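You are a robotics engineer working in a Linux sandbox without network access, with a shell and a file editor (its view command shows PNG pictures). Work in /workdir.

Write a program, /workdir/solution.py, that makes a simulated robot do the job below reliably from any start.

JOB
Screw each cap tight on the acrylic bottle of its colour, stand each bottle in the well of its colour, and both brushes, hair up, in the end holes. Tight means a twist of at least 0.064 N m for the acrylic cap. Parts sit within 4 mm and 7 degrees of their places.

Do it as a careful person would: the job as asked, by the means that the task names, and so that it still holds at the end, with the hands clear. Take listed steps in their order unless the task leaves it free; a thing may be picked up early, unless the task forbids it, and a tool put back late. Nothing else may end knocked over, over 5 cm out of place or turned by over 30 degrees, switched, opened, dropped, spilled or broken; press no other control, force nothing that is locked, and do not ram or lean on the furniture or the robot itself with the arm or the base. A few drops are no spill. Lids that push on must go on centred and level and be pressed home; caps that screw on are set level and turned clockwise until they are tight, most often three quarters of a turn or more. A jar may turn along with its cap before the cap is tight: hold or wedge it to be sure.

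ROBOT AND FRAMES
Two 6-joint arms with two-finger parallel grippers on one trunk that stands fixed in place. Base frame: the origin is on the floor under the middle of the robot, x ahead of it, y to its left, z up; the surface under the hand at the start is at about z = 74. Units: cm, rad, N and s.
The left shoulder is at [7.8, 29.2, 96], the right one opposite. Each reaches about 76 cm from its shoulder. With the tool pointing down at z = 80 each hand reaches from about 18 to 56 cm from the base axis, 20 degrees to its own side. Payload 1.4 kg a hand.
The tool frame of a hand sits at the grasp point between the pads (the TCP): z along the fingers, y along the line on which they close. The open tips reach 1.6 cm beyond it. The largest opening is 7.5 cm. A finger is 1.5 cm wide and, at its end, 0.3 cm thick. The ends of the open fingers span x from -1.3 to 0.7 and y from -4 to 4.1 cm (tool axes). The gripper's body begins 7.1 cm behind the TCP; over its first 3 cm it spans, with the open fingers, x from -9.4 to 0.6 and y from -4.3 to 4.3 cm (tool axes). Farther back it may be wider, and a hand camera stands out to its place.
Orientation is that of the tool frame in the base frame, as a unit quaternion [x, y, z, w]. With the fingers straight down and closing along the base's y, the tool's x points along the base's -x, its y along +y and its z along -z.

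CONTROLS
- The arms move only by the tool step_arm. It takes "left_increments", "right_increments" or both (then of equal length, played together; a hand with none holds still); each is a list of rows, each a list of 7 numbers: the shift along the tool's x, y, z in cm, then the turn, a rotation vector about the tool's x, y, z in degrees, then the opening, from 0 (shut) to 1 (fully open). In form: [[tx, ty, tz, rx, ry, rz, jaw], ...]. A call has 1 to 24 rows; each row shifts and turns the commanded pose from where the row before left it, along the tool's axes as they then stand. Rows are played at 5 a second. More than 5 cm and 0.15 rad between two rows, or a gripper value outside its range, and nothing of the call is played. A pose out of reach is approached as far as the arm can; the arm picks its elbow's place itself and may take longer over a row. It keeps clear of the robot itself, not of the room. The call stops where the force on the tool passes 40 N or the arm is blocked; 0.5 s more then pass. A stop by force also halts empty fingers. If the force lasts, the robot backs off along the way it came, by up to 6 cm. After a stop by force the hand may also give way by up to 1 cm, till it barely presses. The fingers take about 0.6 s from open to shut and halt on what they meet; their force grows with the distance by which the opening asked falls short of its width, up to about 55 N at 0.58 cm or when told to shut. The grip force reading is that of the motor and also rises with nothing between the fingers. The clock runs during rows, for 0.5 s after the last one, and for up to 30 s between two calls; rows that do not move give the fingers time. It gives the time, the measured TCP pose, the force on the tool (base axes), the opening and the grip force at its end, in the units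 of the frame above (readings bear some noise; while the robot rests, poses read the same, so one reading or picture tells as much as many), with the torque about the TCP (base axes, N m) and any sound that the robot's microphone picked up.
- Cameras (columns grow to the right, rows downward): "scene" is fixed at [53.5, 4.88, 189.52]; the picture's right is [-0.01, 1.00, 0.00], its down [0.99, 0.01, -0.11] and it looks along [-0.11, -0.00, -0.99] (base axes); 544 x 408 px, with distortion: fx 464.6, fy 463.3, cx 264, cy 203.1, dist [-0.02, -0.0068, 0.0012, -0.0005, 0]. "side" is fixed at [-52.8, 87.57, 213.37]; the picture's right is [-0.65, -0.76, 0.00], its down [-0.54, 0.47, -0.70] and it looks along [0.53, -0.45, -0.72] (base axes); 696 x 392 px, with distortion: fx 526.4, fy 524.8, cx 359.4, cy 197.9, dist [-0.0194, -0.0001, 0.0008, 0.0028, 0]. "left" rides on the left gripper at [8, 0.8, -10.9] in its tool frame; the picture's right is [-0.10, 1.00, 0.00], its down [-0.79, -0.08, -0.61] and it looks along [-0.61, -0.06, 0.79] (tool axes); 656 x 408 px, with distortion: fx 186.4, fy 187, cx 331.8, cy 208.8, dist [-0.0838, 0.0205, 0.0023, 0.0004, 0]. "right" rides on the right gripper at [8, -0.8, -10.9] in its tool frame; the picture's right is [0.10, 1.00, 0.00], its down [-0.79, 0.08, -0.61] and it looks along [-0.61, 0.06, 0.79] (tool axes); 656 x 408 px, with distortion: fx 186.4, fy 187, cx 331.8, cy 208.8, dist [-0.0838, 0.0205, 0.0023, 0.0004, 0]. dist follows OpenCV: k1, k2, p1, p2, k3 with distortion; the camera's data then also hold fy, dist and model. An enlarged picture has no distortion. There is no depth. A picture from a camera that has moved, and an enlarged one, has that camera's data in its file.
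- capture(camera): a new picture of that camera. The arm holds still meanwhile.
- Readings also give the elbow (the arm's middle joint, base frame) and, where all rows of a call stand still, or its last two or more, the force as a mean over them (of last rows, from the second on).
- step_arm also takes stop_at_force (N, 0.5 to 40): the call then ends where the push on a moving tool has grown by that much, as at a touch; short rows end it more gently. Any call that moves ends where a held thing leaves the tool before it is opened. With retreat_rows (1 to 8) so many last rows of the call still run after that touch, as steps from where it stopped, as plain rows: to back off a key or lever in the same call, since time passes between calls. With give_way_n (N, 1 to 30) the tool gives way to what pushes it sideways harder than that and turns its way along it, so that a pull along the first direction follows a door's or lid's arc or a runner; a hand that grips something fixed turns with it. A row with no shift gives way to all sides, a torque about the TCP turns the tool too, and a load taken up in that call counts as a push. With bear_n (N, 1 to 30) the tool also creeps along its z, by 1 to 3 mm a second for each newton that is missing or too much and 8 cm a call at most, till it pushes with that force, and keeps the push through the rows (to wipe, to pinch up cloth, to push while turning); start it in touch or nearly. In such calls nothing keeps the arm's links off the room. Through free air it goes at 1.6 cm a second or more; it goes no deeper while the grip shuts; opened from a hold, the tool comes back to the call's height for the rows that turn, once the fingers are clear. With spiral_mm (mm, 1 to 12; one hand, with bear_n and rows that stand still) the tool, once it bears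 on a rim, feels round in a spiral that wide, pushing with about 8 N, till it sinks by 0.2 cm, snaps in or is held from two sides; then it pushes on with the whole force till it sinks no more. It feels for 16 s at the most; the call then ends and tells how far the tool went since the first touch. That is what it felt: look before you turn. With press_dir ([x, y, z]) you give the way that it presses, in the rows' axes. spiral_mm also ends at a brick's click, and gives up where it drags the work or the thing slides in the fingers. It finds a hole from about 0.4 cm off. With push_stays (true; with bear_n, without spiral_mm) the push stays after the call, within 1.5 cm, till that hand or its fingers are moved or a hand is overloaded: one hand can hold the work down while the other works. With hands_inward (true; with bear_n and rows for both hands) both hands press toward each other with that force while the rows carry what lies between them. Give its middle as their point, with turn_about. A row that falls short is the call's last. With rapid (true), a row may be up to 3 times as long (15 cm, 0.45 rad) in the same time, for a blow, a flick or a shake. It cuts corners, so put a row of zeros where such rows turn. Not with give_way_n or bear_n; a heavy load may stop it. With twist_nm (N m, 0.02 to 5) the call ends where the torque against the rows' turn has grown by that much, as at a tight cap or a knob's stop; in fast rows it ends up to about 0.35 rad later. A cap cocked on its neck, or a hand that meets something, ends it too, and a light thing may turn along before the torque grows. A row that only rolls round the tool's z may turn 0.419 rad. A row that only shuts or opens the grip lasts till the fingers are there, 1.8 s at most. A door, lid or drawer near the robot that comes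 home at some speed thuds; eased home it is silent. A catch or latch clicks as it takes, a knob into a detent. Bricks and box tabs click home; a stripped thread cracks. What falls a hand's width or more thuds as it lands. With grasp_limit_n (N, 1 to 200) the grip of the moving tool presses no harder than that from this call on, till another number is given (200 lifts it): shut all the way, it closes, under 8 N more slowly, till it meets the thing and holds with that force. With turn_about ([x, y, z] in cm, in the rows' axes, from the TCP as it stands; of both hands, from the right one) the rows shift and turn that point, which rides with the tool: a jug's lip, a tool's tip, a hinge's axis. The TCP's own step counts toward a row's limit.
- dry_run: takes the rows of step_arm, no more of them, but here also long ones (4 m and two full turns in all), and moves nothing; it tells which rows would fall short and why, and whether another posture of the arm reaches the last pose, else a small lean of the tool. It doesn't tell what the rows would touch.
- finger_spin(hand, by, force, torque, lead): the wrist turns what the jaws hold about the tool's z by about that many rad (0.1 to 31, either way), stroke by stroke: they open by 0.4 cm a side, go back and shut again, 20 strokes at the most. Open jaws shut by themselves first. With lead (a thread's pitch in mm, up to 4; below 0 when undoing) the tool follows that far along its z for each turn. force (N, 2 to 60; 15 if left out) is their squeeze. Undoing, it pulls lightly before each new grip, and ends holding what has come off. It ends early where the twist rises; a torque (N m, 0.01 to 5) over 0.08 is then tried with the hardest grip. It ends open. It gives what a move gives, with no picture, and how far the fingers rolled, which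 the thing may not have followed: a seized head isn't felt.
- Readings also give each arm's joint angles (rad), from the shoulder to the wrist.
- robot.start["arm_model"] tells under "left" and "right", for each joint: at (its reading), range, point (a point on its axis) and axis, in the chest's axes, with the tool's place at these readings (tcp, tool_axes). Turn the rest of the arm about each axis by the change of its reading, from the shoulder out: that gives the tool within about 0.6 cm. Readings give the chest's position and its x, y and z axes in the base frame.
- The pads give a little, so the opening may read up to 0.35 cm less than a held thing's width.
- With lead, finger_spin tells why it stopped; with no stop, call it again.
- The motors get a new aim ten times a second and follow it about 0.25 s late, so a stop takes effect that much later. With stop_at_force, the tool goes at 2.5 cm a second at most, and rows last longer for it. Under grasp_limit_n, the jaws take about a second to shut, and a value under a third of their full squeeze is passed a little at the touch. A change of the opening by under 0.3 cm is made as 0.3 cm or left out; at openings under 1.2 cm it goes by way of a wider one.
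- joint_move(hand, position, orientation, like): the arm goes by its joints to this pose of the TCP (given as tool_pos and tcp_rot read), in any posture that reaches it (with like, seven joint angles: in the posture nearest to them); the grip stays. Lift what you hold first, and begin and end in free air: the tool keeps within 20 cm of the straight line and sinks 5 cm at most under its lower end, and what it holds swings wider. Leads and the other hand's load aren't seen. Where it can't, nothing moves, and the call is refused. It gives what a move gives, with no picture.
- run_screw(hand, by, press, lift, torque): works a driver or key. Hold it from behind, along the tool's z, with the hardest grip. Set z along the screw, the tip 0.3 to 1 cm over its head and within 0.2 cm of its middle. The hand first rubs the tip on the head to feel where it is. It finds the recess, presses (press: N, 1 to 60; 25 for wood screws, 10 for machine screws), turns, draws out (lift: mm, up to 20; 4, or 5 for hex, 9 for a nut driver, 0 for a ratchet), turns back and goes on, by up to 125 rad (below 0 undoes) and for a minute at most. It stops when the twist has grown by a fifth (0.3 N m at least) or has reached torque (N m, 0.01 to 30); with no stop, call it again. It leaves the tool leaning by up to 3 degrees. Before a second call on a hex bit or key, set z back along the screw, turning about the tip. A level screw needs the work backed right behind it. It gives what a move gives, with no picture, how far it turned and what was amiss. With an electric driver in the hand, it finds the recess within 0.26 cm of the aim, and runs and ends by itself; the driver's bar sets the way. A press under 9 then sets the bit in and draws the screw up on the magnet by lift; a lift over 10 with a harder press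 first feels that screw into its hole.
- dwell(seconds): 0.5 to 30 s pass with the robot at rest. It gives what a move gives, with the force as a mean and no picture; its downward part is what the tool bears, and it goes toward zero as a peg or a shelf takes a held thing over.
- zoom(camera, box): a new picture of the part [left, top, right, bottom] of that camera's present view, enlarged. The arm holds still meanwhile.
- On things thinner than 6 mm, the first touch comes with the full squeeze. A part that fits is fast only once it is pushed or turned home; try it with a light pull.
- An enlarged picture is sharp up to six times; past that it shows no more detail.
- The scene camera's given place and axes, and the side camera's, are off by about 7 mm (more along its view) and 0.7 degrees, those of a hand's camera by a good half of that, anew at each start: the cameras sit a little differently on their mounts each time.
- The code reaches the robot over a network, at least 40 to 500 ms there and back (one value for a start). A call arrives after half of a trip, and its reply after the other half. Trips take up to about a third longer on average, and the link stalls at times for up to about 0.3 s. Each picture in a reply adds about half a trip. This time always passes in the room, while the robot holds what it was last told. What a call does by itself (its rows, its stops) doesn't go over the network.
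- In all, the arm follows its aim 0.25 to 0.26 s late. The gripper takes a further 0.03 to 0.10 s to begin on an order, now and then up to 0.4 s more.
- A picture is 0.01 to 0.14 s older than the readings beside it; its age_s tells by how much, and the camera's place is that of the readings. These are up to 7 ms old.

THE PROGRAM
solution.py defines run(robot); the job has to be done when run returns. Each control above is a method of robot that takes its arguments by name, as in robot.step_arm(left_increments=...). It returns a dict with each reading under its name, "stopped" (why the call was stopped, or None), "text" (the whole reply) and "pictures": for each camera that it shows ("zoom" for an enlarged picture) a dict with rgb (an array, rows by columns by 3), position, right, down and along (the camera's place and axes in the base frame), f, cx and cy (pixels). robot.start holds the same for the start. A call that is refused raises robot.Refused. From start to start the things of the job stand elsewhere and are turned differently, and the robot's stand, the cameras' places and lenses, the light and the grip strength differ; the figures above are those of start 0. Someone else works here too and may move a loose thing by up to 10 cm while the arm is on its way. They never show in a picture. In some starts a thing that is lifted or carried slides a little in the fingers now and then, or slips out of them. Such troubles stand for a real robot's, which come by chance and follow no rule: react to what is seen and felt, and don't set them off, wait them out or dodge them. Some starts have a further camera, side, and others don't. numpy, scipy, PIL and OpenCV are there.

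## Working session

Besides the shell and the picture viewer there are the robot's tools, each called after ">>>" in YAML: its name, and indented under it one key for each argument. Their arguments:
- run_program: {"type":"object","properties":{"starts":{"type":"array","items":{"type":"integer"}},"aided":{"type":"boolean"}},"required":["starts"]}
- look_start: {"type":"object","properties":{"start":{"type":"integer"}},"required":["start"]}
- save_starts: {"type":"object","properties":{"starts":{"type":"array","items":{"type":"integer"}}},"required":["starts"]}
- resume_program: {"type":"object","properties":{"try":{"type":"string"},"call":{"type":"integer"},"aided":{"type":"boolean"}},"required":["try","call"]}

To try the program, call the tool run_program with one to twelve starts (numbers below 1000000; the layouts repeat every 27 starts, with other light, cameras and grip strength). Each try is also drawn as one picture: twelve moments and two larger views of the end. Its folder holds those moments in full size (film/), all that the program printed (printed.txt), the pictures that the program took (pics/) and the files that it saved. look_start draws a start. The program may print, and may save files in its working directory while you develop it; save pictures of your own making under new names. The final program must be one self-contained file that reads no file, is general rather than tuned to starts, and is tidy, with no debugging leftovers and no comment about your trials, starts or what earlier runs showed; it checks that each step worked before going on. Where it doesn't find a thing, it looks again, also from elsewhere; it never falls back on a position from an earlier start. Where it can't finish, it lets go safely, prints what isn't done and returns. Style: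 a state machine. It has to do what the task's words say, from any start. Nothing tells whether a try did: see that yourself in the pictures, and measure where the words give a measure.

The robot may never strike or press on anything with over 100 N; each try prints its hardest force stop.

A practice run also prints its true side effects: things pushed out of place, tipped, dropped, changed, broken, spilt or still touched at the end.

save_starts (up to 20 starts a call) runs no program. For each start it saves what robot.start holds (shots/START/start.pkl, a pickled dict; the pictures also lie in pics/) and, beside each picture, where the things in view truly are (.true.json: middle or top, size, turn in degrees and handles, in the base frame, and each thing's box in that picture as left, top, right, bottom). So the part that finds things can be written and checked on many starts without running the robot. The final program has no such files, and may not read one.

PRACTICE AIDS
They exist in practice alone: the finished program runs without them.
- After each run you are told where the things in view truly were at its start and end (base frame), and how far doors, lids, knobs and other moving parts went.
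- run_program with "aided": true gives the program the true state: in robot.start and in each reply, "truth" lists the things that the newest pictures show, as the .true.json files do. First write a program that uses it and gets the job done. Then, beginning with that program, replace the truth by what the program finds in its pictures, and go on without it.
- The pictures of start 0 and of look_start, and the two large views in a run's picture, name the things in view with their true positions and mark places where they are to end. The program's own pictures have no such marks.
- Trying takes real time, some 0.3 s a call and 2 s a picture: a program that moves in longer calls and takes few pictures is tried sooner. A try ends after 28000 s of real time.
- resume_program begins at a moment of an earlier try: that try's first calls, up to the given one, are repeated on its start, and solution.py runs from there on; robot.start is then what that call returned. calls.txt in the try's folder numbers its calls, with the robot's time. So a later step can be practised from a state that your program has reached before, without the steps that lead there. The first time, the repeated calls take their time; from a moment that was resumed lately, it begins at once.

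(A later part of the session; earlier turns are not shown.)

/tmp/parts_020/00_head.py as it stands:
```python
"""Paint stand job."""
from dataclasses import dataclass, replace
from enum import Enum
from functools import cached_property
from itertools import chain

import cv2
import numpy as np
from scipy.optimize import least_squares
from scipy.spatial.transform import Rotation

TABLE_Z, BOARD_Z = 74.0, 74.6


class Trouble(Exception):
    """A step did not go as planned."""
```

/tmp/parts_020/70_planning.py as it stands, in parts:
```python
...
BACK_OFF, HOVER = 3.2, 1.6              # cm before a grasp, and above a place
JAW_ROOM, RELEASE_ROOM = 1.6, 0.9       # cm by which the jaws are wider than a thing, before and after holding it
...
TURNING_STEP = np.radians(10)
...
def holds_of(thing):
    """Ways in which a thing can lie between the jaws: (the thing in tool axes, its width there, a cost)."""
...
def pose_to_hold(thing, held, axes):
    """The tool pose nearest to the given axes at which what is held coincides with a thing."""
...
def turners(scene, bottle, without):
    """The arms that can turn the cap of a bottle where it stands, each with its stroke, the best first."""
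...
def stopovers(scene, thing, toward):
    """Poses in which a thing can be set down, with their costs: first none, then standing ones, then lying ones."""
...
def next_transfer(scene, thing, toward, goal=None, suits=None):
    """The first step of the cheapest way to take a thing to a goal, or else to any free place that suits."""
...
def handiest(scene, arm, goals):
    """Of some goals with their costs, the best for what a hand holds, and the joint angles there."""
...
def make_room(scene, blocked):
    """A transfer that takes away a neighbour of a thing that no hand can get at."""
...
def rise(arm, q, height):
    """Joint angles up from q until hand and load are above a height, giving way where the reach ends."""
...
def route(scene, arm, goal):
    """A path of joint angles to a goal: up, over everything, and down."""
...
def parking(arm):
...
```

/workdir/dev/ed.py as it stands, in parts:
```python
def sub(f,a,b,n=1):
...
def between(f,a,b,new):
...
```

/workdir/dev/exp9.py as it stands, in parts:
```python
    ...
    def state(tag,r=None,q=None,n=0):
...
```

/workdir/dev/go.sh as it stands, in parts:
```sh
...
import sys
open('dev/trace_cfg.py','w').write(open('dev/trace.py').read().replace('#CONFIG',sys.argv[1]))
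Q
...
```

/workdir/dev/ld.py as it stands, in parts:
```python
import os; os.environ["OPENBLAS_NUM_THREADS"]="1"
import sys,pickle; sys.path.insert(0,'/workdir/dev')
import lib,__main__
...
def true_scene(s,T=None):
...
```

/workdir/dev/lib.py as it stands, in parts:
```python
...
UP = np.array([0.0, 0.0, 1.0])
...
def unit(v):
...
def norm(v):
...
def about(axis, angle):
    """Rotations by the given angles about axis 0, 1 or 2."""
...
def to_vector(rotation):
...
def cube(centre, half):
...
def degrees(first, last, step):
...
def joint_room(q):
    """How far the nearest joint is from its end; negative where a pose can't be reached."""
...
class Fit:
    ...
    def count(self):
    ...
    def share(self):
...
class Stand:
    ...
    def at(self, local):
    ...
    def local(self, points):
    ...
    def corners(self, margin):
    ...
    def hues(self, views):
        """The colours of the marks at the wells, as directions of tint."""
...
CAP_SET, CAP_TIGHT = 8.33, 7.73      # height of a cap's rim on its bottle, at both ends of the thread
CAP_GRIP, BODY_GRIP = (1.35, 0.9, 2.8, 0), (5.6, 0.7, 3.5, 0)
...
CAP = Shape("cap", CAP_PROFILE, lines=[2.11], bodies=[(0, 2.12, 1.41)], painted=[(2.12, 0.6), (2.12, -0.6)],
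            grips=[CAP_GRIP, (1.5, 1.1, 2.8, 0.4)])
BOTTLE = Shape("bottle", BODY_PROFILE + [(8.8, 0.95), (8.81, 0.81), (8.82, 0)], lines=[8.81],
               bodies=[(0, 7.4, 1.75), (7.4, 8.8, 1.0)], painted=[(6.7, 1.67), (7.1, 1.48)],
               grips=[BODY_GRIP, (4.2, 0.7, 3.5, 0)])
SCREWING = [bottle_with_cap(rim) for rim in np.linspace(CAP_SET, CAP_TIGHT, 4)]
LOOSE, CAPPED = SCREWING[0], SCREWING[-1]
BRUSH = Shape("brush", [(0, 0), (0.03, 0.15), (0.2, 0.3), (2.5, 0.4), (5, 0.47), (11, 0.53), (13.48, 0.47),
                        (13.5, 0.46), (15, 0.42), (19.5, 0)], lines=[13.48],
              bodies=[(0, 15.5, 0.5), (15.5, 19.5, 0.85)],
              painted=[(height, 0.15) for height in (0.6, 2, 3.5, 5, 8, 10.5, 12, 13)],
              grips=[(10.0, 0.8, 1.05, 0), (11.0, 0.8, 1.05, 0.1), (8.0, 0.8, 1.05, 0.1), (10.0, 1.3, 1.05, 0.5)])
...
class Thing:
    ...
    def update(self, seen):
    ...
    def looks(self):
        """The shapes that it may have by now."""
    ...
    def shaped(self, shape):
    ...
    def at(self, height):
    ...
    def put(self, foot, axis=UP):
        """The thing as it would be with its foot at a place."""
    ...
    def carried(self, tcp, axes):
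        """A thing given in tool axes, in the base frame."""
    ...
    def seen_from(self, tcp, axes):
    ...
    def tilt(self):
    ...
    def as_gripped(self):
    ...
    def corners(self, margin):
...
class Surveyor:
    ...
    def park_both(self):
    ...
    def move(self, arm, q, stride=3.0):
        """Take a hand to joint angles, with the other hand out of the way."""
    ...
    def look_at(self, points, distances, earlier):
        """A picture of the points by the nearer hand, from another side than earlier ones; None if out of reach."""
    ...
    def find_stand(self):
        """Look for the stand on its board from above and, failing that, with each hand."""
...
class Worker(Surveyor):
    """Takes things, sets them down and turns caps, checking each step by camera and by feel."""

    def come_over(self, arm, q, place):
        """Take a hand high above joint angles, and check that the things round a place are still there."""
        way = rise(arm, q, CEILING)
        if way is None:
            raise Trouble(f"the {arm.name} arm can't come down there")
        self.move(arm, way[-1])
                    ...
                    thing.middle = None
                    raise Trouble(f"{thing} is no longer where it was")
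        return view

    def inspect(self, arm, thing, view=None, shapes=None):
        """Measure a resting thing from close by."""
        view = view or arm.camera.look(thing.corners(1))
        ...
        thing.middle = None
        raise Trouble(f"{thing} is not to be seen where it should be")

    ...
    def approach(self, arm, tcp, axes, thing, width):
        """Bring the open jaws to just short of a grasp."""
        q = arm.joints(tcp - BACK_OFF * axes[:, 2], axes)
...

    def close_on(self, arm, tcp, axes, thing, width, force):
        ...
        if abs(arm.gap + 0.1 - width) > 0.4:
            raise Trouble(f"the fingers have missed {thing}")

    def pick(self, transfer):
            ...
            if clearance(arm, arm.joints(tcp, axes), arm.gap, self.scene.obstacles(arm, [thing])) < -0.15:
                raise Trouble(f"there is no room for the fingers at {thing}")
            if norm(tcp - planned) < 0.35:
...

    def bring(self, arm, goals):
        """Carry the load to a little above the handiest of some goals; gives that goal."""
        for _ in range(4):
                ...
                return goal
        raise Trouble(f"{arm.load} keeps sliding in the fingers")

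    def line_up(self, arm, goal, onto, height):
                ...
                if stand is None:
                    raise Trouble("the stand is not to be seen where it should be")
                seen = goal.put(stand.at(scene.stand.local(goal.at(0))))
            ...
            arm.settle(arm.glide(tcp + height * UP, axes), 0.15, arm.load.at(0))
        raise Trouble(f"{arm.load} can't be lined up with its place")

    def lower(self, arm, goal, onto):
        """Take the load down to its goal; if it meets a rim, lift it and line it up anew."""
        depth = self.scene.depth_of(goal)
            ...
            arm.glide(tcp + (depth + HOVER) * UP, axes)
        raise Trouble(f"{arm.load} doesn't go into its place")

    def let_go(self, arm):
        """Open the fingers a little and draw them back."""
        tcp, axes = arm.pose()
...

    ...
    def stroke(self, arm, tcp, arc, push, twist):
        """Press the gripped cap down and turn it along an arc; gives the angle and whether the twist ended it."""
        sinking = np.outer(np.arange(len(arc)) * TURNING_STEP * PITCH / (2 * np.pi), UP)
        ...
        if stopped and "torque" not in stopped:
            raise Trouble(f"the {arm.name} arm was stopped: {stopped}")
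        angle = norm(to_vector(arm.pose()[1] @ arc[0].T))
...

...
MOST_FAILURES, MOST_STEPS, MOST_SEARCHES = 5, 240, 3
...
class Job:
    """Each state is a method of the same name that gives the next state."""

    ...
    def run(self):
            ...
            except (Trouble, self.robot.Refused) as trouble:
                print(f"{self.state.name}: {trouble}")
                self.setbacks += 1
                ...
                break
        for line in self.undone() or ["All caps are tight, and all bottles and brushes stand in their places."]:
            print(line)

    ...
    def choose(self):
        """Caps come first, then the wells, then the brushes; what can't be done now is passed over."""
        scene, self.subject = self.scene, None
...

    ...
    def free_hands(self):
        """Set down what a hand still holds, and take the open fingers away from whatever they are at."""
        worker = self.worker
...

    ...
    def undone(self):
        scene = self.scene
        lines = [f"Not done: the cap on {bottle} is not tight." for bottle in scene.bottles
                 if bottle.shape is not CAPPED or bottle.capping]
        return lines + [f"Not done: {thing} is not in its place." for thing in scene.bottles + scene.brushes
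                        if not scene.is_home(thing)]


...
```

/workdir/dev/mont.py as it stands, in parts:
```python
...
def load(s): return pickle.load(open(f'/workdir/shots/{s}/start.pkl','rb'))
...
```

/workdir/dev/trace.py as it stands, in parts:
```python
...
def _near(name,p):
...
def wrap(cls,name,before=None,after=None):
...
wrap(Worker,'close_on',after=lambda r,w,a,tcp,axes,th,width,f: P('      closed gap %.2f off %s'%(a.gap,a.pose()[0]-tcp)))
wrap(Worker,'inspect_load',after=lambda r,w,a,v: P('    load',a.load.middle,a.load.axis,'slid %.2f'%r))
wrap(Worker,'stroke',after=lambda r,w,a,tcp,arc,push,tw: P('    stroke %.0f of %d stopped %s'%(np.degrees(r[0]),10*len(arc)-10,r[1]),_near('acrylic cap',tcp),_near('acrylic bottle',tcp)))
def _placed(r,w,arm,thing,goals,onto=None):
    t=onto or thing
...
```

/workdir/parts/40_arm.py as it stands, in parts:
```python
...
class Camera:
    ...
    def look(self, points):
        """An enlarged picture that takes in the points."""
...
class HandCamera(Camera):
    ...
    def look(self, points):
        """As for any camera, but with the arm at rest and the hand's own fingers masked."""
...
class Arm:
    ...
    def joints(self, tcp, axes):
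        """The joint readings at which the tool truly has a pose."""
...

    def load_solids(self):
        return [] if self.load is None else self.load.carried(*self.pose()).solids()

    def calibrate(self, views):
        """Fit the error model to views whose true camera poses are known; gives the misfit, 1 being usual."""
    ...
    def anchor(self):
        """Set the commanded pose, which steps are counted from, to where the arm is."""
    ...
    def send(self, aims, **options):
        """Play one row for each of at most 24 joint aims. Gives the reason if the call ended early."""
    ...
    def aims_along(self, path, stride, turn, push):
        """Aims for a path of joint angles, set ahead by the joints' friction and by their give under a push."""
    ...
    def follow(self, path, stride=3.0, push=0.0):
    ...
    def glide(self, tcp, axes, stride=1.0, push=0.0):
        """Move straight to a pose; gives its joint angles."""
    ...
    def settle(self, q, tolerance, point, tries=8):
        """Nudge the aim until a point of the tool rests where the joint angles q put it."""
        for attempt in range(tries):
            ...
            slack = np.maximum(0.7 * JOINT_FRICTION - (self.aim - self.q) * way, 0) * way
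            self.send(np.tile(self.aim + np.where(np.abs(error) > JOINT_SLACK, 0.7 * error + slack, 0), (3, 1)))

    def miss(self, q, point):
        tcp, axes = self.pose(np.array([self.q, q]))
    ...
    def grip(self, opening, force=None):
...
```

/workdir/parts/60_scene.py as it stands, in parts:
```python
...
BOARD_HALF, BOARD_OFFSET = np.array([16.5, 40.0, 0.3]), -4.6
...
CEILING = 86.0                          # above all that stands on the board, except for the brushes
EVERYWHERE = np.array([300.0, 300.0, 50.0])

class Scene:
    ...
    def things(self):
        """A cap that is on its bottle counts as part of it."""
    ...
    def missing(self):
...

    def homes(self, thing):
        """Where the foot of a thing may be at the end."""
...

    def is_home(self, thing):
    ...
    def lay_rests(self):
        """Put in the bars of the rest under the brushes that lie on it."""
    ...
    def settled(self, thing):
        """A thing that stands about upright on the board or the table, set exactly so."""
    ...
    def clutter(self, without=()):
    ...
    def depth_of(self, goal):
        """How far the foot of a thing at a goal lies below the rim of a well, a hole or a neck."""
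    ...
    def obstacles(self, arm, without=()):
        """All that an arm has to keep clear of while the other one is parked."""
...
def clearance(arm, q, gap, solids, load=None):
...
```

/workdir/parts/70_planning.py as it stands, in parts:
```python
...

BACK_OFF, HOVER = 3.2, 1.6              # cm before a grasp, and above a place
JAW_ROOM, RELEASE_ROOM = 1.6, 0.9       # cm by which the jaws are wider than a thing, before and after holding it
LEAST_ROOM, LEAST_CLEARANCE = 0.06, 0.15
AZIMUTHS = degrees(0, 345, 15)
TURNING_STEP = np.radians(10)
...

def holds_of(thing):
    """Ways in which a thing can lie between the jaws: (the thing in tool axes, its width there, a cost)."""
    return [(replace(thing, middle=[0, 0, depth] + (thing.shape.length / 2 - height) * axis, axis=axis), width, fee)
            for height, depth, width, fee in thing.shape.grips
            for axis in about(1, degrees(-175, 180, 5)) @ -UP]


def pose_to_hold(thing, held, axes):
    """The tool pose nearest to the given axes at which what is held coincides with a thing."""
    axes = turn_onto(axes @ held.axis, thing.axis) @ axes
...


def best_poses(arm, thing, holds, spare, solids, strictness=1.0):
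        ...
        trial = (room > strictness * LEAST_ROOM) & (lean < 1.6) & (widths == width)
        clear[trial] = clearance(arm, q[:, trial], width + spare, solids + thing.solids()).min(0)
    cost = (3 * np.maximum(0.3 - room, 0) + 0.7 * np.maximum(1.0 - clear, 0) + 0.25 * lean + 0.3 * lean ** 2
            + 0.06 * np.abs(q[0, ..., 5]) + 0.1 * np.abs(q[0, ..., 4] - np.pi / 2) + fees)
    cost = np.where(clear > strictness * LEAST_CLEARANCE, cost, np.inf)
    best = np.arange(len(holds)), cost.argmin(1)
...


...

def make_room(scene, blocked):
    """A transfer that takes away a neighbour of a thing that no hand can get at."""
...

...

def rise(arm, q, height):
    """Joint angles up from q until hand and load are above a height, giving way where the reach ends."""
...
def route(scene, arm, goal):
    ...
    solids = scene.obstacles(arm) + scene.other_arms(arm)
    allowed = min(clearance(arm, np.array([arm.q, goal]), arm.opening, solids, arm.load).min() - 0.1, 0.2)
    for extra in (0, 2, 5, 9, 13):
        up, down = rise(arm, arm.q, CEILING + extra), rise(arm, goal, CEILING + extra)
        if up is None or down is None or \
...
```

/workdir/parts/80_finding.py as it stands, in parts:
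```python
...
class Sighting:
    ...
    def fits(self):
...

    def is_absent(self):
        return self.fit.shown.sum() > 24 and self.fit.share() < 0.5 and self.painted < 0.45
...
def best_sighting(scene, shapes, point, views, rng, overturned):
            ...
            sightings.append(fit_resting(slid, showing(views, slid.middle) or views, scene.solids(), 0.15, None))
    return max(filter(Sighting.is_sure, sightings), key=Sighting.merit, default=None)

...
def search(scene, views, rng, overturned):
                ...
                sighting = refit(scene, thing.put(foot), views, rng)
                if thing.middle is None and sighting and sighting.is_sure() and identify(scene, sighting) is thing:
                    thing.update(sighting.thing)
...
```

```bash
cd /workdir && cp -r parts /tmp/parts_021 && cat > /tmp/e1.py <<'E'
import sys; sys.path.insert(0,'/workdir/dev')
from ed import *
# 1 finding
sub('parts/80_finding.py','''    def is_absent(self):''','''    def is_proof(self):
        """Whether it is enough to place a thing that was missing."""
        return self.is_sure() and self.fit.share() > 0.7 and self.fit.count() > 60

    def is_absent(self):''')
sub('parts/80_finding.py','max(filter(Sighting.is_sure, sightings)','max(filter(Sighting.is_proof, sightings)')
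sub('parts/80_finding.py','sighting and sighting.is_sure() and identify','sighting and sighting.is_proof() and identify')
# 2, 3 planning
between('parts/70_planning.py','def holds_of','def pose_to_hold','''def holds_of(thing):
    """Ways in which a thing can lie between the jaws: (the thing in tool axes, its width there, a cost)."""
    axes = about(1, degrees(-175, 180, 5)) @ -UP
    end_on = (np.abs(axes @ TOWARD_CAMERA) > 0.87) & (thing.shape is not CAP)       # and thus hard to measure
    return [(replace(thing, middle=depth * UP + (thing.shape.length / 2 - height) * axis, axis=axis), width, fee + more)
            for height, depth, width, fee in thing.shape.grips for axis, more in zip(axes, 1.5 * end_on)]


''')
sub('parts/70_planning.py','AZIMUTHS =','TOWARD_CAMERA = unit([8, 0, -10.9])     # from the TCP, in tool axes\nAZIMUTHS =')
sub('parts/70_planning.py','''        clear[trial] = clearance(arm, q[:, trial], width + spare, solids + thing.solids()).min(0)
''','''        clear[trial] = np.vstack([clearance(arm, q[:, trial], width + spare, solids),
                                  clearance(arm, q[:2, trial], width + spare, thing.solids())]).min(0)
''')
sub('parts/70_planning.py','''    cost = np.where(clear > strictness''','''    if thing.shape is CAP and thing.middle[2] > BOARD_Z + CAP_SET:
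        cost += 6 * np.maximum(lean - 0.2, 0)           # it takes a straight push to seat a cap
    cost = np.where(clear > strictness''')
# 4
between('parts/70_planning.py','def make_room','def rise','''def make_room(scene, plan, things):
    """A transfer that takes away a neighbour which keeps a plan for some things from working."""
    def distance(other):
        return min(norm(other.middle - thing.middle) for thing in things if thing.middle is not None)

    def works_without(others):
        with scene.hiding(others):
            return plan(scene, *things) is not None

    near = sorted([other for other in scene.usable() if other not in things and not scene.is_home(other)
                   and distance(other) < 22], key=distance)
    if not near or not works_without(near):
        return None
    near = [other for other in near if works_without([other])] or near
    transfers = (next_transfer(scene, other, other.middle, suits=lambda pose: distance(pose) > 22) for other in near)
    return next(filter(None, transfers), None)


''')
sub('parts/70_planning.py','''    allowed = min(clearance(arm, np.array([arm.q, goal]), arm.opening, solids, arm.load).min() - 0.1, 0.2)
    for extra in (0, 2, 5, 9, 13):
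''','''    here, there = clearance(arm, np.array([arm.q, goal]), arm.opening, solids, arm.load)
    allowed = min(here - 0.1, there - 0.1, 0.2)
    for extra in (0, 2, 5, 9, 13) if there > -0.15 else ():
''')
sub('parts/60_scene.py','''    def homes(self''','''    def usable(self):
        return [thing for thing in self.things() if thing.middle is not None and thing.failures < MOST_FAILURES]

    @contextmanager
    def hiding(self, things):
        """The scene as it would be without some things."""
        places = [thing.middle for thing in things]
        for thing in things:
            thing.middle = None
        try:
            yield
        finally:
            for thing, place in zip(things, places):
                thing.middle = place

    def homes(self''')
sub('parts/60_scene.py','EVERYWHERE = ','MOST_FAILURES = 6                       # after so many, a thing is left alone\nEVERYWHERE = ')
sub('parts/00_head.py','from dataclasses','from contextlib import contextmanager\nfrom dataclasses')
sub('parts/70_planning.py','''BACK_OFF, HOVER = 3.2, 1.6              # cm before a grasp, and above a place''','''BACK_OFF = 3.2                          # cm before a grasp''')
E
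python3 /tmp/e1.py
cat > parts/90_hands.py <<'E'
# ------------------------------------------------------------------ skills

GRIP_FORCE, HARDEST_GRIP = 22, 200      # N
SEATING_PUSH = 6
TURNING_PUSH, HARDEST_PUSH = 27, 33     # N; the push wedges a bottle on the board, so that it doesn't turn along
TWIST = 0.068                           # N m at which a stroke ends
PITCH = 0.3                             # cm that a cap sinks in one turn
THREAD = 2 * np.pi * (CAP_SET - CAP_TIGHT) / PITCH
TCP = np.zeros(3)


class Worker(Surveyor):
    """Takes things, sets them down and turns caps, checking each step by camera and by feel."""

    def come_over(self, arm, q, place):
        """Take a hand high above joint angles, and check that the things round a place are still there."""
        way = rise(arm, q, CEILING)
        if way is None:
            raise Trouble(f"the {arm.name} arm can't come down there")
        self.move(arm, way[-1])
        view = arm.camera.look(np.vstack([cube(place, 11), cube(arm.pose()[0], 3)]))
        for thing in self.scene.things():
            if thing.middle is not None and norm(thing.middle - place) < 24:
                sighting = refit(self.scene, thing, [view], self.rng, arm.load_solids())
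                if sighting and sighting.is_absent():
                    thing.middle = None
                    raise Trouble(f"{thing} is no longer where it was")
        return view

    def inspect(self, arm, thing, view=None, shapes=None):
        """Measure a resting thing from close by."""
        view = view or arm.camera.look(thing.corners(1))
        solids, guess = self.scene.solids([thing]) + arm.load_solids(), self.scene.settled(thing)
        for shift in (0.25, 0.8):
            sighting = max((fit_thing(guess.shaped(shape), [view], solids, resting_spread(guess, shift), self.rng)
                            for shape in shapes or thing.looks()), key=Sighting.merit)
            if sighting.fits():
                return thing.update(sighting.thing)
        thing.middle = None
        raise Trouble(f"{thing} is not to be seen where it should be")

    def inspect_load(self, arm, view):
        """Measure how a thing lies in the fingers; gives how far its ends have slid, or None if it isn't made out."""
        before, pose = arm.load, arm.pose()
        sightings = [fit_thing(before.carried(*pose), [view], [], spread, self.rng, pose[1][:, 1])
                     for spread in ((0.06, 0.1, 0.1, 0.008, 0.015), (0.1, 0.5, 0.6, 0.02, 0.2))]
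        best = sightings[int(sightings[1].fit.count() > 1.15 * sightings[0].fit.count())]
        if not best.fits():
            return None
        arm.load = best.thing.seen_from(*pose)
        return norm(arm.load.at([0, before.shape.length]) - before.at([0, before.shape.length])).max()

    def approach(self, arm, tcp, axes, thing, width):
        """Bring the open jaws to just short of a grasp."""
        q = arm.joints(tcp - BACK_OFF * axes[:, 2], axes)
        self.come_over(arm, q, thing.middle)
        arm.grip(width + JAW_ROOM, GRIP_FORCE)
        self.move(arm, q, 2.0)

    def close_on(self, arm, tcp, axes, thing, width, force):
        if arm.settle(arm.glide(tcp, axes, 0.8), 0.09, TCP) > 0.45:
            arm.glide(tcp - BACK_OFF * axes[:, 2], axes)
            raise Trouble(f"the fingers don't get round {thing}")
        arm.grip(0, force)
        if abs(arm.gap + 0.1 - width) > 0.4:
            raise Trouble(f"the fingers have missed {thing}")

    def pick(self, transfer):
        arm, thing = transfer.arm, transfer.thing
        tcp, axes = arm.pose(transfer.pick)
        self.approach(arm, tcp, axes, thing, transfer.width)
        for _ in range(3):
            self.inspect(arm, thing)
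            planned, (tcp, axes) = tcp, pose_to_hold(thing.as_gripped(), transfer.held, axes)
            if clearance(arm, arm.joints(tcp, axes), arm.gap, self.scene.obstacles(arm, [thing])) < -0.15:
                raise Trouble(f"there is no room for the fingers at {thing}")
            if norm(tcp - planned) < 0.35:
                break
            arm.glide(tcp - BACK_OFF * axes[:, 2], axes)
        self.close_on(arm, tcp, axes, thing, transfer.width, GRIP_FORCE)
        held = thing.seen_from(*arm.pose())
        arm.load = replace(held, middle=held.middle * [1, 0, 1], axis=unit(held.axis * [1, 0, 1]))
        thing.middle = None

    def hover(self, goal):
        """The height above a goal at which a load leaves a clear view of it."""
        return max(self.scene.depth_of(goal) + 1.6, 4.2)

    def bring(self, arm, goals):
        """Carry the load to a little above the handiest of some goals; gives that goal."""
        for _ in range(4):
            goal, q = handiest(self.scene, arm, goals)
            tcp, axes = arm.pose(q)
            above = arm.joints(tcp + self.hover(goal) * UP, axes)
            if (self.inspect_load(arm, self.come_over(arm, above, goal.middle)) or 0) < 0.5:
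                self.move(arm, above, 2.0)
                return goal
        raise Trouble(f"{arm.load} keeps sliding in the fingers")

    def line_up(self, arm, goal, onto=None):
        """Measure the load and its goal in one picture, and bring one just over the other; gives the tool's goal."""
        scene, depth = self.scene, self.scene.depth_of(goal)
        for _ in range(4):
            target = onto.corners(0.5) if onto else cube(goal.at(depth), 5 * scene.is_home(goal))
            view, seen = arm.camera.look(np.vstack([arm.carried().corners(0.8), target])), goal
            if self.inspect_load(arm, view) is None and depth:
                raise Trouble(f"{arm.load} is not to be seen in the fingers")
            if onto:
                self.inspect(arm, onto, view, [BOTTLE])
                seen = goal.put(onto.at(CAP_SET))
            elif scene.is_home(goal):
                stand = fit_stand(scene.stand, view, scene.clutter() + arm.load_solids(), 0.25, self.rng)
                if stand is None:
                    raise Trouble("the stand is not to be seen where it should be")
                seen = goal.put(stand.at(scene.stand.local(goal.at(0))))
            tcp, axes = pose_to_hold(seen, arm.load, arm.pose()[1])
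            if norm((arm.carried().at(0) - seen.at(0))[:2]) < 0.4:
                arm.settle(arm.glide(tcp + (depth + 0.35) * UP, axes, 0.6), 0.07 if depth else 0.2, arm.load.at(0))
                return tcp, axes
            arm.settle(arm.glide(tcp + self.hover(goal) * UP, axes), 0.15, arm.load.at(0))
        raise Trouble(f"{arm.load} can't be lined up with its place")

    def lower(self, arm, goal):
        """Take the load down to its goal; if it meets a rim, lift it and line it up anew."""
        depth = self.scene.depth_of(goal)
        for _ in range(4):
            tcp, axes = self.line_up(arm, goal)
            for height in [depth - 0.9] * int(depth > 1) + [-0.12]:
                arm.glide(tcp + height * UP, axes, 0.4)
                if arm.pose()[0][2] - tcp[2] - height > 0.5:
                    break
            else:
                return
            arm.glide(tcp + self.hover(goal) * UP, axes)
        raise Trouble(f"{arm.load} doesn't go into its place")

    def hangs_on(self, arm, bottle):
        """Whether a bottle has come up with the cap in the hand."""
        cap = arm.carried()
        poses = [bottle, bottle.put(cap.at(-CAP_SET), cap.axis)]
        view = arm.camera.look(np.vstack([thing.corners(0.5) for thing in (bottle, cap)]))
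        standing, hanging = (fit_thing(pose, [view], self.scene.solids([bottle]) + cap.solids(),
                                       (0.1, 0.1, 0.08, 0.015, 0.015), self.rng) for pose in poses)
        return hanging.fits() and hanging.merit() > standing.merit()

    def seat(self, arm, goal, bottle):
        """Press the cap in the hand onto a bottle's neck, until a light pull shows that the thread has taken it."""
        bottle.capping, bottle.turned = True, 0.0
        for attempt in range(5):
            tcp, axes = self.line_up(arm, goal, bottle)
            arm.glide(tcp + 0.15 * UP, axes, 0.4)
            arm.glide(tcp - 0.05 * attempt * UP, axes, 0.4, SEATING_PUSH)
            for lift in (1.2, self.hover(goal)):
                arm.glide(tcp + lift * UP, axes, 0.6)
                if self.hangs_on(arm, bottle):
                    arm.glide(tcp - 0.1 * UP, axes, 0.4)
                    return bottle.update(bottle.shaped(LOOSE))
        bottle.capping = False
        raise Trouble(f"{arm.load} doesn't take on its bottle")

    def let_go(self, arm):
        """Open the fingers a little and draw them back."""
        tcp, axes = arm.pose()
        arm.load = None
        arm.grip(arm.gap + RELEASE_ROOM)
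        arm.glide(tcp - BACK_OFF * axes[:, 2], axes)

    def place(self, arm, thing, goals, onto=None):
        goal = self.bring(arm, goals)
        if onto:
            self.seat(arm, goal, onto)
        else:
            self.lower(arm, goal)
            thing.update(goal)
        self.let_go(arm)
        self.inspect(arm, onto or thing, shapes=onto and SCREWING)

    def put_down_here(self, arm):
        """Lower the load onto whatever lies under it, and let go."""
        tcp, axes = arm.pose()
        path = arm.joints(tcp - np.arange(0, 40, 0.2)[:, None] * UP, axes)
        free = (joint_room(path) > 0) & (clearance(arm, path, arm.gap, self.scene.obstacles(arm), arm.load) > -0.6)
        if free[0]:
            arm.follow(path[:free.argmin()], 0.8)
        self.let_go(arm)

    def stroke(self, arm, tcp, arc, push):
        """Press the gripped cap down and turn it along an arc; gives the angle and whether the twist ended it."""
        sinking = np.outer(np.arange(len(arc)) * TURNING_STEP * PITCH / (2 * np.pi), UP)
        path = arm.joints(tcp - sinking, arc)
        arm.follow(path[:1], push=push)
        stopped = arm.send(arm.aims_along(path, 2.0, 0.125, push), twist_nm=TWIST)
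        if stopped and "torque" not in stopped:
            raise Trouble(f"the {arm.name} arm was stopped: {stopped}")
        angle = norm(to_vector(arm.pose()[1] @ arc[0].T))
        if not stopped:
            arm.follow(path[-1:])
        arm.grip(CAP_GRIP[2] + JAW_ROOM)
        if stopped:
            arm.anchor()
        arm.follow(arm.joints(tcp, arc[min(int(angle / TURNING_STEP), len(arc) - 1)::-1]))
        return angle, bool(stopped)

    def tighten(self, bottle, arm, arc):
        """Turn a cap stroke by stroke to the end of its thread, until the twist has ended the strokes repeatedly."""
        height, depth, width, _ = CAP_GRIP
        self.approach(arm, bottle.at(bottle.shape.rim + height + depth), arc[0], bottle, width)
        stops = 0
        while stops < (2 if bottle.turned > THREAD - 0.7 else 3) and bottle.turned < THREAD + 2.6:
            self.inspect(arm, bottle, shapes=SCREWING)
            tcp, left = bottle.at(bottle.shape.rim + height + depth), THREAD - bottle.turned
            self.close_on(arm, tcp, arc[0], bottle, width, HARDEST_GRIP)
            steps = 3 if stops else max(int(left / TURNING_STEP) + 2, 3)
            angle, stopped = self.stroke(arm, tcp, arc[:steps + 1], TURNING_PUSH if left > 0 else HARDEST_PUSH)
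            bottle.turned += angle
            stops = stops + stopped if stopped or left < 0.7 else 0
        arm.glide(arm.pose()[0] + BACK_OFF * UP, arc[0])
        self.inspect(arm, bottle, shapes=SCREWING)
        if bottle.shape not in SCREWING[-2:]:
            bottle.turned = THREAD * (CAP_SET - bottle.shape.rim) / (CAP_SET - CAP_TIGHT)
            raise Trouble(f"the cap on {bottle} has not come down")
        bottle.update(bottle.shaped(CAPPED))
        bottle.capping = False
E
cat > parts/95_job.py <<'E'
# ----------------------------------------------------------- state machine

MOST_STEPS, MOST_SEARCHES, MOST_SETBACKS = 300, 3, 12


class State(Enum):
    START, SURVEY, CHOOSE, PICK, PLACE, TIGHTEN, RECOVER, VERIFY, FINISH, DONE = range(10)


class Job:
    """Each state is a method of the same name that gives the next state."""

    def __init__(self, robot):
        self.worker = Worker(robot)
        self.scene, self.state = self.worker.scene, State.START
        self.early_views = []               # pictures from before the first survey
        self.subject = None                 # the thing that is being worked on
        self.transfer, self.origin, self.turning = None, None, None
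        self.searches = 0                   # surveys since anything was last moved
        self.setbacks = 0                   # troubles since a step last went well

    def run(self):
        steps = 0
        while self.state is not State.DONE:
            steps += 1
            if steps > MOST_STEPS or self.setbacks > MOST_SETBACKS:
                self.state = State.FINISH
            try:
                self.state = getattr(self, self.state.name.lower())()
            except Exception as trouble:        # whatever went wrong, the hands have to be freed
                print(f"{self.state.name}: {trouble}")
                self.setbacks += 1
                if self.subject:
                    self.subject.failures += 1
                self.state, self.subject = State.DONE if self.state is State.FINISH else State.RECOVER, None
        for line in self.undone() or ["All caps are tight, and all bottles and brushes stand in their places."]:
            print(line)

    def start(self):
        worker = self.worker
        for arm in worker.arms:
            arm.anchor()
        worker.park_both()
        self.scene.stand = self.scene.board = None
        worker.find_stand()
        for arm in worker.arms[::-1]:
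            worker.calibrate(arm)
        self.early_views = [view for views in worker.located.values() for view in views]
        self.scene.hues = self.scene.stand.hues(self.early_views)
        return State.SURVEY

    def survey(self):
        self.searches += 1
        views, self.early_views = self.early_views, []
        self.worker.survey(views)
        self.scene.lay_rests()
        return State.SURVEY if self.scene.missing() and self.searches < MOST_SEARCHES else State.CHOOSE

    def choose(self):
        """Caps come first, then the wells, then the brushes; what can't be done now is passed over."""
        scene, usable, self.subject = self.scene, self.scene.usable(), None
        bottles = [bottle for bottle in scene.bottles if bottle in usable]
        loose = [bottle for bottle in bottles if bottle.capping and bottle.shape is not BOTTLE]
        for bottle in loose:
            self.turning = next(iter(turners(scene, bottle, [bottle])), None)
            if self.turning:
                self.subject = bottle
                return State.TIGHTEN
        pairs = [(bottle, scene.caps[bottle.paint]) for bottle in bottles
                 if bottle in loose or scene.caps[bottle.paint] in usable]
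        homeless = [thing for thing in usable if not thing.capping and not scene.is_home(thing)]
        for plan, cases in ((toward_capping, pairs),
                            (toward_home, [[thing] for thing in homeless if thing.shape is CAPPED]),
                            (toward_home, [[thing] for thing in homeless if thing.shape is BRUSH])):
            transfers = chain((plan(scene, *case) for case in cases), (make_room(scene, plan, case) for case in cases))
            self.transfer = next(filter(None, transfers), None)
            if self.transfer:
                self.subject, self.origin = self.transfer.thing, replace(self.transfer.thing)
                return State.PICK
        return State.VERIFY

    def pick(self):
        self.searches = 0
        self.worker.pick(self.transfer)
        return State.PLACE

    def place(self):
        transfer = self.transfer
        self.worker.place(transfer.arm, transfer.thing, [(transfer.goal, 0.0)], transfer.onto)
        self.setbacks = 0
        return State.CHOOSE

    def tighten(self):
        self.searches = 0
        self.worker.tighten(self.subject, *self.turning)
        self.setbacks = 0
        return State.CHOOSE

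    def recover(self):
        self.free_hands(self.setbacks < 4)
        return State.START if self.scene.hues is None else State.SURVEY

    def free_hands(self, with_care):
        """Set down what a hand still holds, and take the open fingers away from whatever they are at."""
        worker, origin = self.worker, self.origin
        for arm in [arm for arm in worker.arms if not arm.parked]:
            arm.anchor()
            if arm.load is not None and arm.gap > 0.5 and with_care:
                places = [*chain(*stopovers(self.scene, origin, origin.middle)), (origin.as_gripped(), 1.0)]
                worker.place(arm, self.transfer.thing, places)
            elif arm.load is not None and arm.gap > 0.5:
                worker.put_down_here(arm)
            elif arm.opening == 0:
                worker.let_go(arm)

    def verify(self):
        views, stand = [], self.scene.stand
        for y in (-10, 10, 0):
            views += filter(None, [self.worker.look_at(cube(stand.at([0, y, 7]), 10), (27, 34), views)])
        review(self.scene, views, self.worker.rng)
        return State.SURVEY if self.undone() and self.searches < MOST_SEARCHES else State.FINISH

    def finish(self):
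        self.free_hands(False)
        self.worker.park_both()
        return State.DONE

    def undone(self):
        scene = self.scene
        lines = [f"Not done: the cap on {bottle} is not tight." for bottle in scene.bottles
                 if bottle.shape is not CAPPED or bottle.capping]
        return lines + [f"Not done: {thing} is not in its place." for thing in scene.bottles + scene.brushes
                        if not scene.is_home(thing)]


def run(robot):
    Job(robot).run()
E
cat > /tmp/e2.py <<'E'
import sys; sys.path.insert(0,'/workdir/dev')
from ed import *
sub('parts/40_arm.py','''    def load_solids(self):
        return [] if self.load is None else self.load.carried(*self.pose()).solids()
''','''    def carried(self):
        return self.load.carried(*self.pose())

    def load_solids(self):
        return [] if self.load is None else self.carried().solids()
''')
sub('parts/40_arm.py','''        """Nudge the aim until a point of the tool rests where the joint angles q put it."""''','''        """Nudge the aim until a point of the tool rests where the joint angles q put it; gives the miss."""''')
sub('parts/40_arm.py',''' 0.7 * error + slack, 0), (3, 1)))
''',''' 0.7 * error + slack, 0), (3, 1)))
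        return self.miss(q, point)
''')
sub('dev/trace.py',"'slid %.2f'%r))","'slid',r and round(r,2)))")
sub('dev/trace.py',"lambda r,w,a,tcp,arc,push,tw:","lambda r,w,a,tcp,arc,push:")
sub('dev/trace.py',"def _placed(","wrap(Worker,'hangs_on',after=lambda r,w,a,b: P('    hangs',r,_near('acrylic bottle',b.middle)))\ndef _placed(")
E
python3 /tmp/e2.py; dev/build.sh
cat > dev/t_plan.py <<'E'
import sys,time; sys.path.insert(0,'/workdir/dev')
from ld import *
def prep(s):
    sc=true_scene(s)
    for c in sc.caps:
        if c.tilt()>0.05:
            l=(c.middle-sc.board.centre)@sc.board.axes
            out=sc.board.axes@([np.sign(l[0]),0,0] if BOARD_HALF[0]-abs(l[0])<BOARD_HALF[1]-abs(l[1]) else [0,np.sign(l[1]),0])
            t=c.tilt(); c.axis=np.cos(t)*UP+np.sin(t)*out
    sc.lay_rests()
    for a in sc.arms: a.q=parking(a); a.parked=True
    return sc
def desc(t):
    tcp,ax=t.arm.pose(t.pick)
    return '%s%s %s cost %.2f lean %.0f th %.0f from %s -> %s %s%s'%(t.thing.shape.name,t.thing.paint,t.arm.name[0],t.cost,np.degrees(np.arccos(-ax[2,2])),-np.degrees(np.arctan2(t.held.axis[0],-t.held.axis[2])),t.thing.middle,t.goal.at(0),'LYING' if t.goal.tilt()>1 else '','ONTO' if t.onto else '')
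_mr=lib.make_room
def mr(*a):
    r=_mr(*a); print('     make room',r is not None,[str(t) for t in a[2]]); return r
lib.make_room=mr
def dry(t,sc):
    """the routes that the transfer needs"""
    a=t.arm; w=object.__new__(Worker); w.scene=sc
    def go(q):
        route(sc,a,q); a.q=q
    tcp,axes=a.pose(t.pick); q=a.joints(tcp-BACK_OFF*axes[:,2],axes)
    way=rise(a,q,CEILING)
    if way is None: raise Trouble('no way down')
    go(way[-1]); a.opening=a.gap=t.width+JAW_ROOM; go(q); a.q=t.pick; a.opening=0; a.gap=t.width; a.load=t.held
    with sc.hiding([t.thing]):
        goal,q=handiest(sc,a,[(t.goal,0)]); tcp,axes=a.pose(q); above=a.joints(tcp+w.hover(goal)*UP,axes)
        way=rise(a,above,CEILING)
        if way is None: raise Trouble('no way down 2')
        go(way[-1]); go(above)
    a.load=None; a.opening=a.gap=t.width+RELEASE_ROOM; a.q=a.joints(tcp-BACK_OFF*axes[:,2],axes)
    commit(t); go(parking(a))
def commit(t):
    if t.onto: t.onto.update(t.onto.shaped(LOOSE)); t.onto.capping=True; t.thing.middle=None
    else: t.thing.update(t.goal)
def play(sc,limit=60,say=print):
    job=object.__new__(Job); job.scene=sc; n=0
    for it in range(limit):
        st=job.choose()
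        if st is State.TIGHTEN:
            b=job.subject; b.update(b.shaped(CAPPED)); b.capping=False
        elif st is State.PICK:
            t=job.transfer; say('    ',desc(t)); n+=1
            try: dry(t,sc)
            except Trouble as e:
                say('     TROUBLE',e); t.thing.failures+=1; a=t.arm; a.load=None; a.q=parking(a); a.opening=a.gap=5
        else: break
    return n,job.undone()
if __name__=='__main__':
  for s in map(int,sys.argv[1:]):
    t0=time.time(); sc=prep(s); print('== start',s,sc.stand.origin,np.degrees(sc.stand.yaw))
    n,u=play(sc)
    for l in u: print('NONE',l)
    print('   time %.1f n %d'%(time.time()-t0,n),flush=True)
E
cat > dev/plan_all.sh <<'E'
cd /workdir; dev/build.sh; (python3 dev/t_plan.py $(seq 0 13) > /tmp/plan1.txt & python3 dev/t_plan.py $(seq 14 26) > /tmp/plan2.txt; wait); cat /tmp/plan1.txt /tmp/plan2.txt > /tmp/plan.txt; grep -c cost /tmp/plan.txt; awk '/==/{s=$3} /NONE|make room|LYING|TROUBLE/{print s,$0} /time/{t=t" "$2"/"$4} END{print t}' /tmp/plan.txt | uniq
E
bash dev/plan_all.sh
```

```text
527
0      make room True ['the bottle of well 5', 'the cap of well 5']
0      TROUBLE no free way for the left arm
1      TROUBLE no free way for the left arm
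2      TROUBLE no free way for the left arm
4      make room True ['the bottle of well 4', 'the cap of well 4']
4      make room True ['the bottle of well 5', 'the cap of well 5']
6      bottle3 l cost 8.58 lean 0 th 90 from [31.7 55.2 75.7] -> [24.   -7.59 76.35] LYING
6      TROUBLE no free way for the right arm
6      bottle3 r cost 9.84 lean 20 th -70 from [ 24.   -12.    76.35] -> [ 32.   -17.59  76.35] LYING
6      TROUBLE no free way for the right arm
6 NONE Not done: the cap on the bottle of well 4 is not tight.
6 NONE Not done: the bottle of well 4 is not in its place.
7      TROUBLE no free way for the left arm
10      TROUBLE no free way for the right arm
10      TROUBLE no free way for the left arm
11      TROUBLE no free way for the left arm
13      TROUBLE no free way for the left arm
14      TROUBLE no free way for the right arm
16      bottle4 r cost 6.56 lean 5 th 95 from [ 51.1 -53.3  75.8] -> [ 39.   -28.59  76.35] LYING
17      TROUBLE no free way for the left arm
18      TROUBLE no free way for the right arm
20      TROUBLE no free way for the left arm
21      TROUBLE no free way for the left arm
22      TROUBLE no free way for the left arm
23      TROUBLE no free way for the right arm
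24      TROUBLE no free way for the left arm
25      TROUBLE no free way for the right arm
 24.7/22 16.3/19 15.3/19 17.3/20 26.1/19 18.3/21 28.6/19 15.0/17 14.2/19 15.7/19 14.1/18 16.7/20 13.2/21 15.3/20 18.4/19 18.4/19 20.2/22 14.5/19 12.0/19 17.0/20 19.8/22 12.6/18 14.9/20 13.0/17 22.1/21 19.0/20 15.8/18
```

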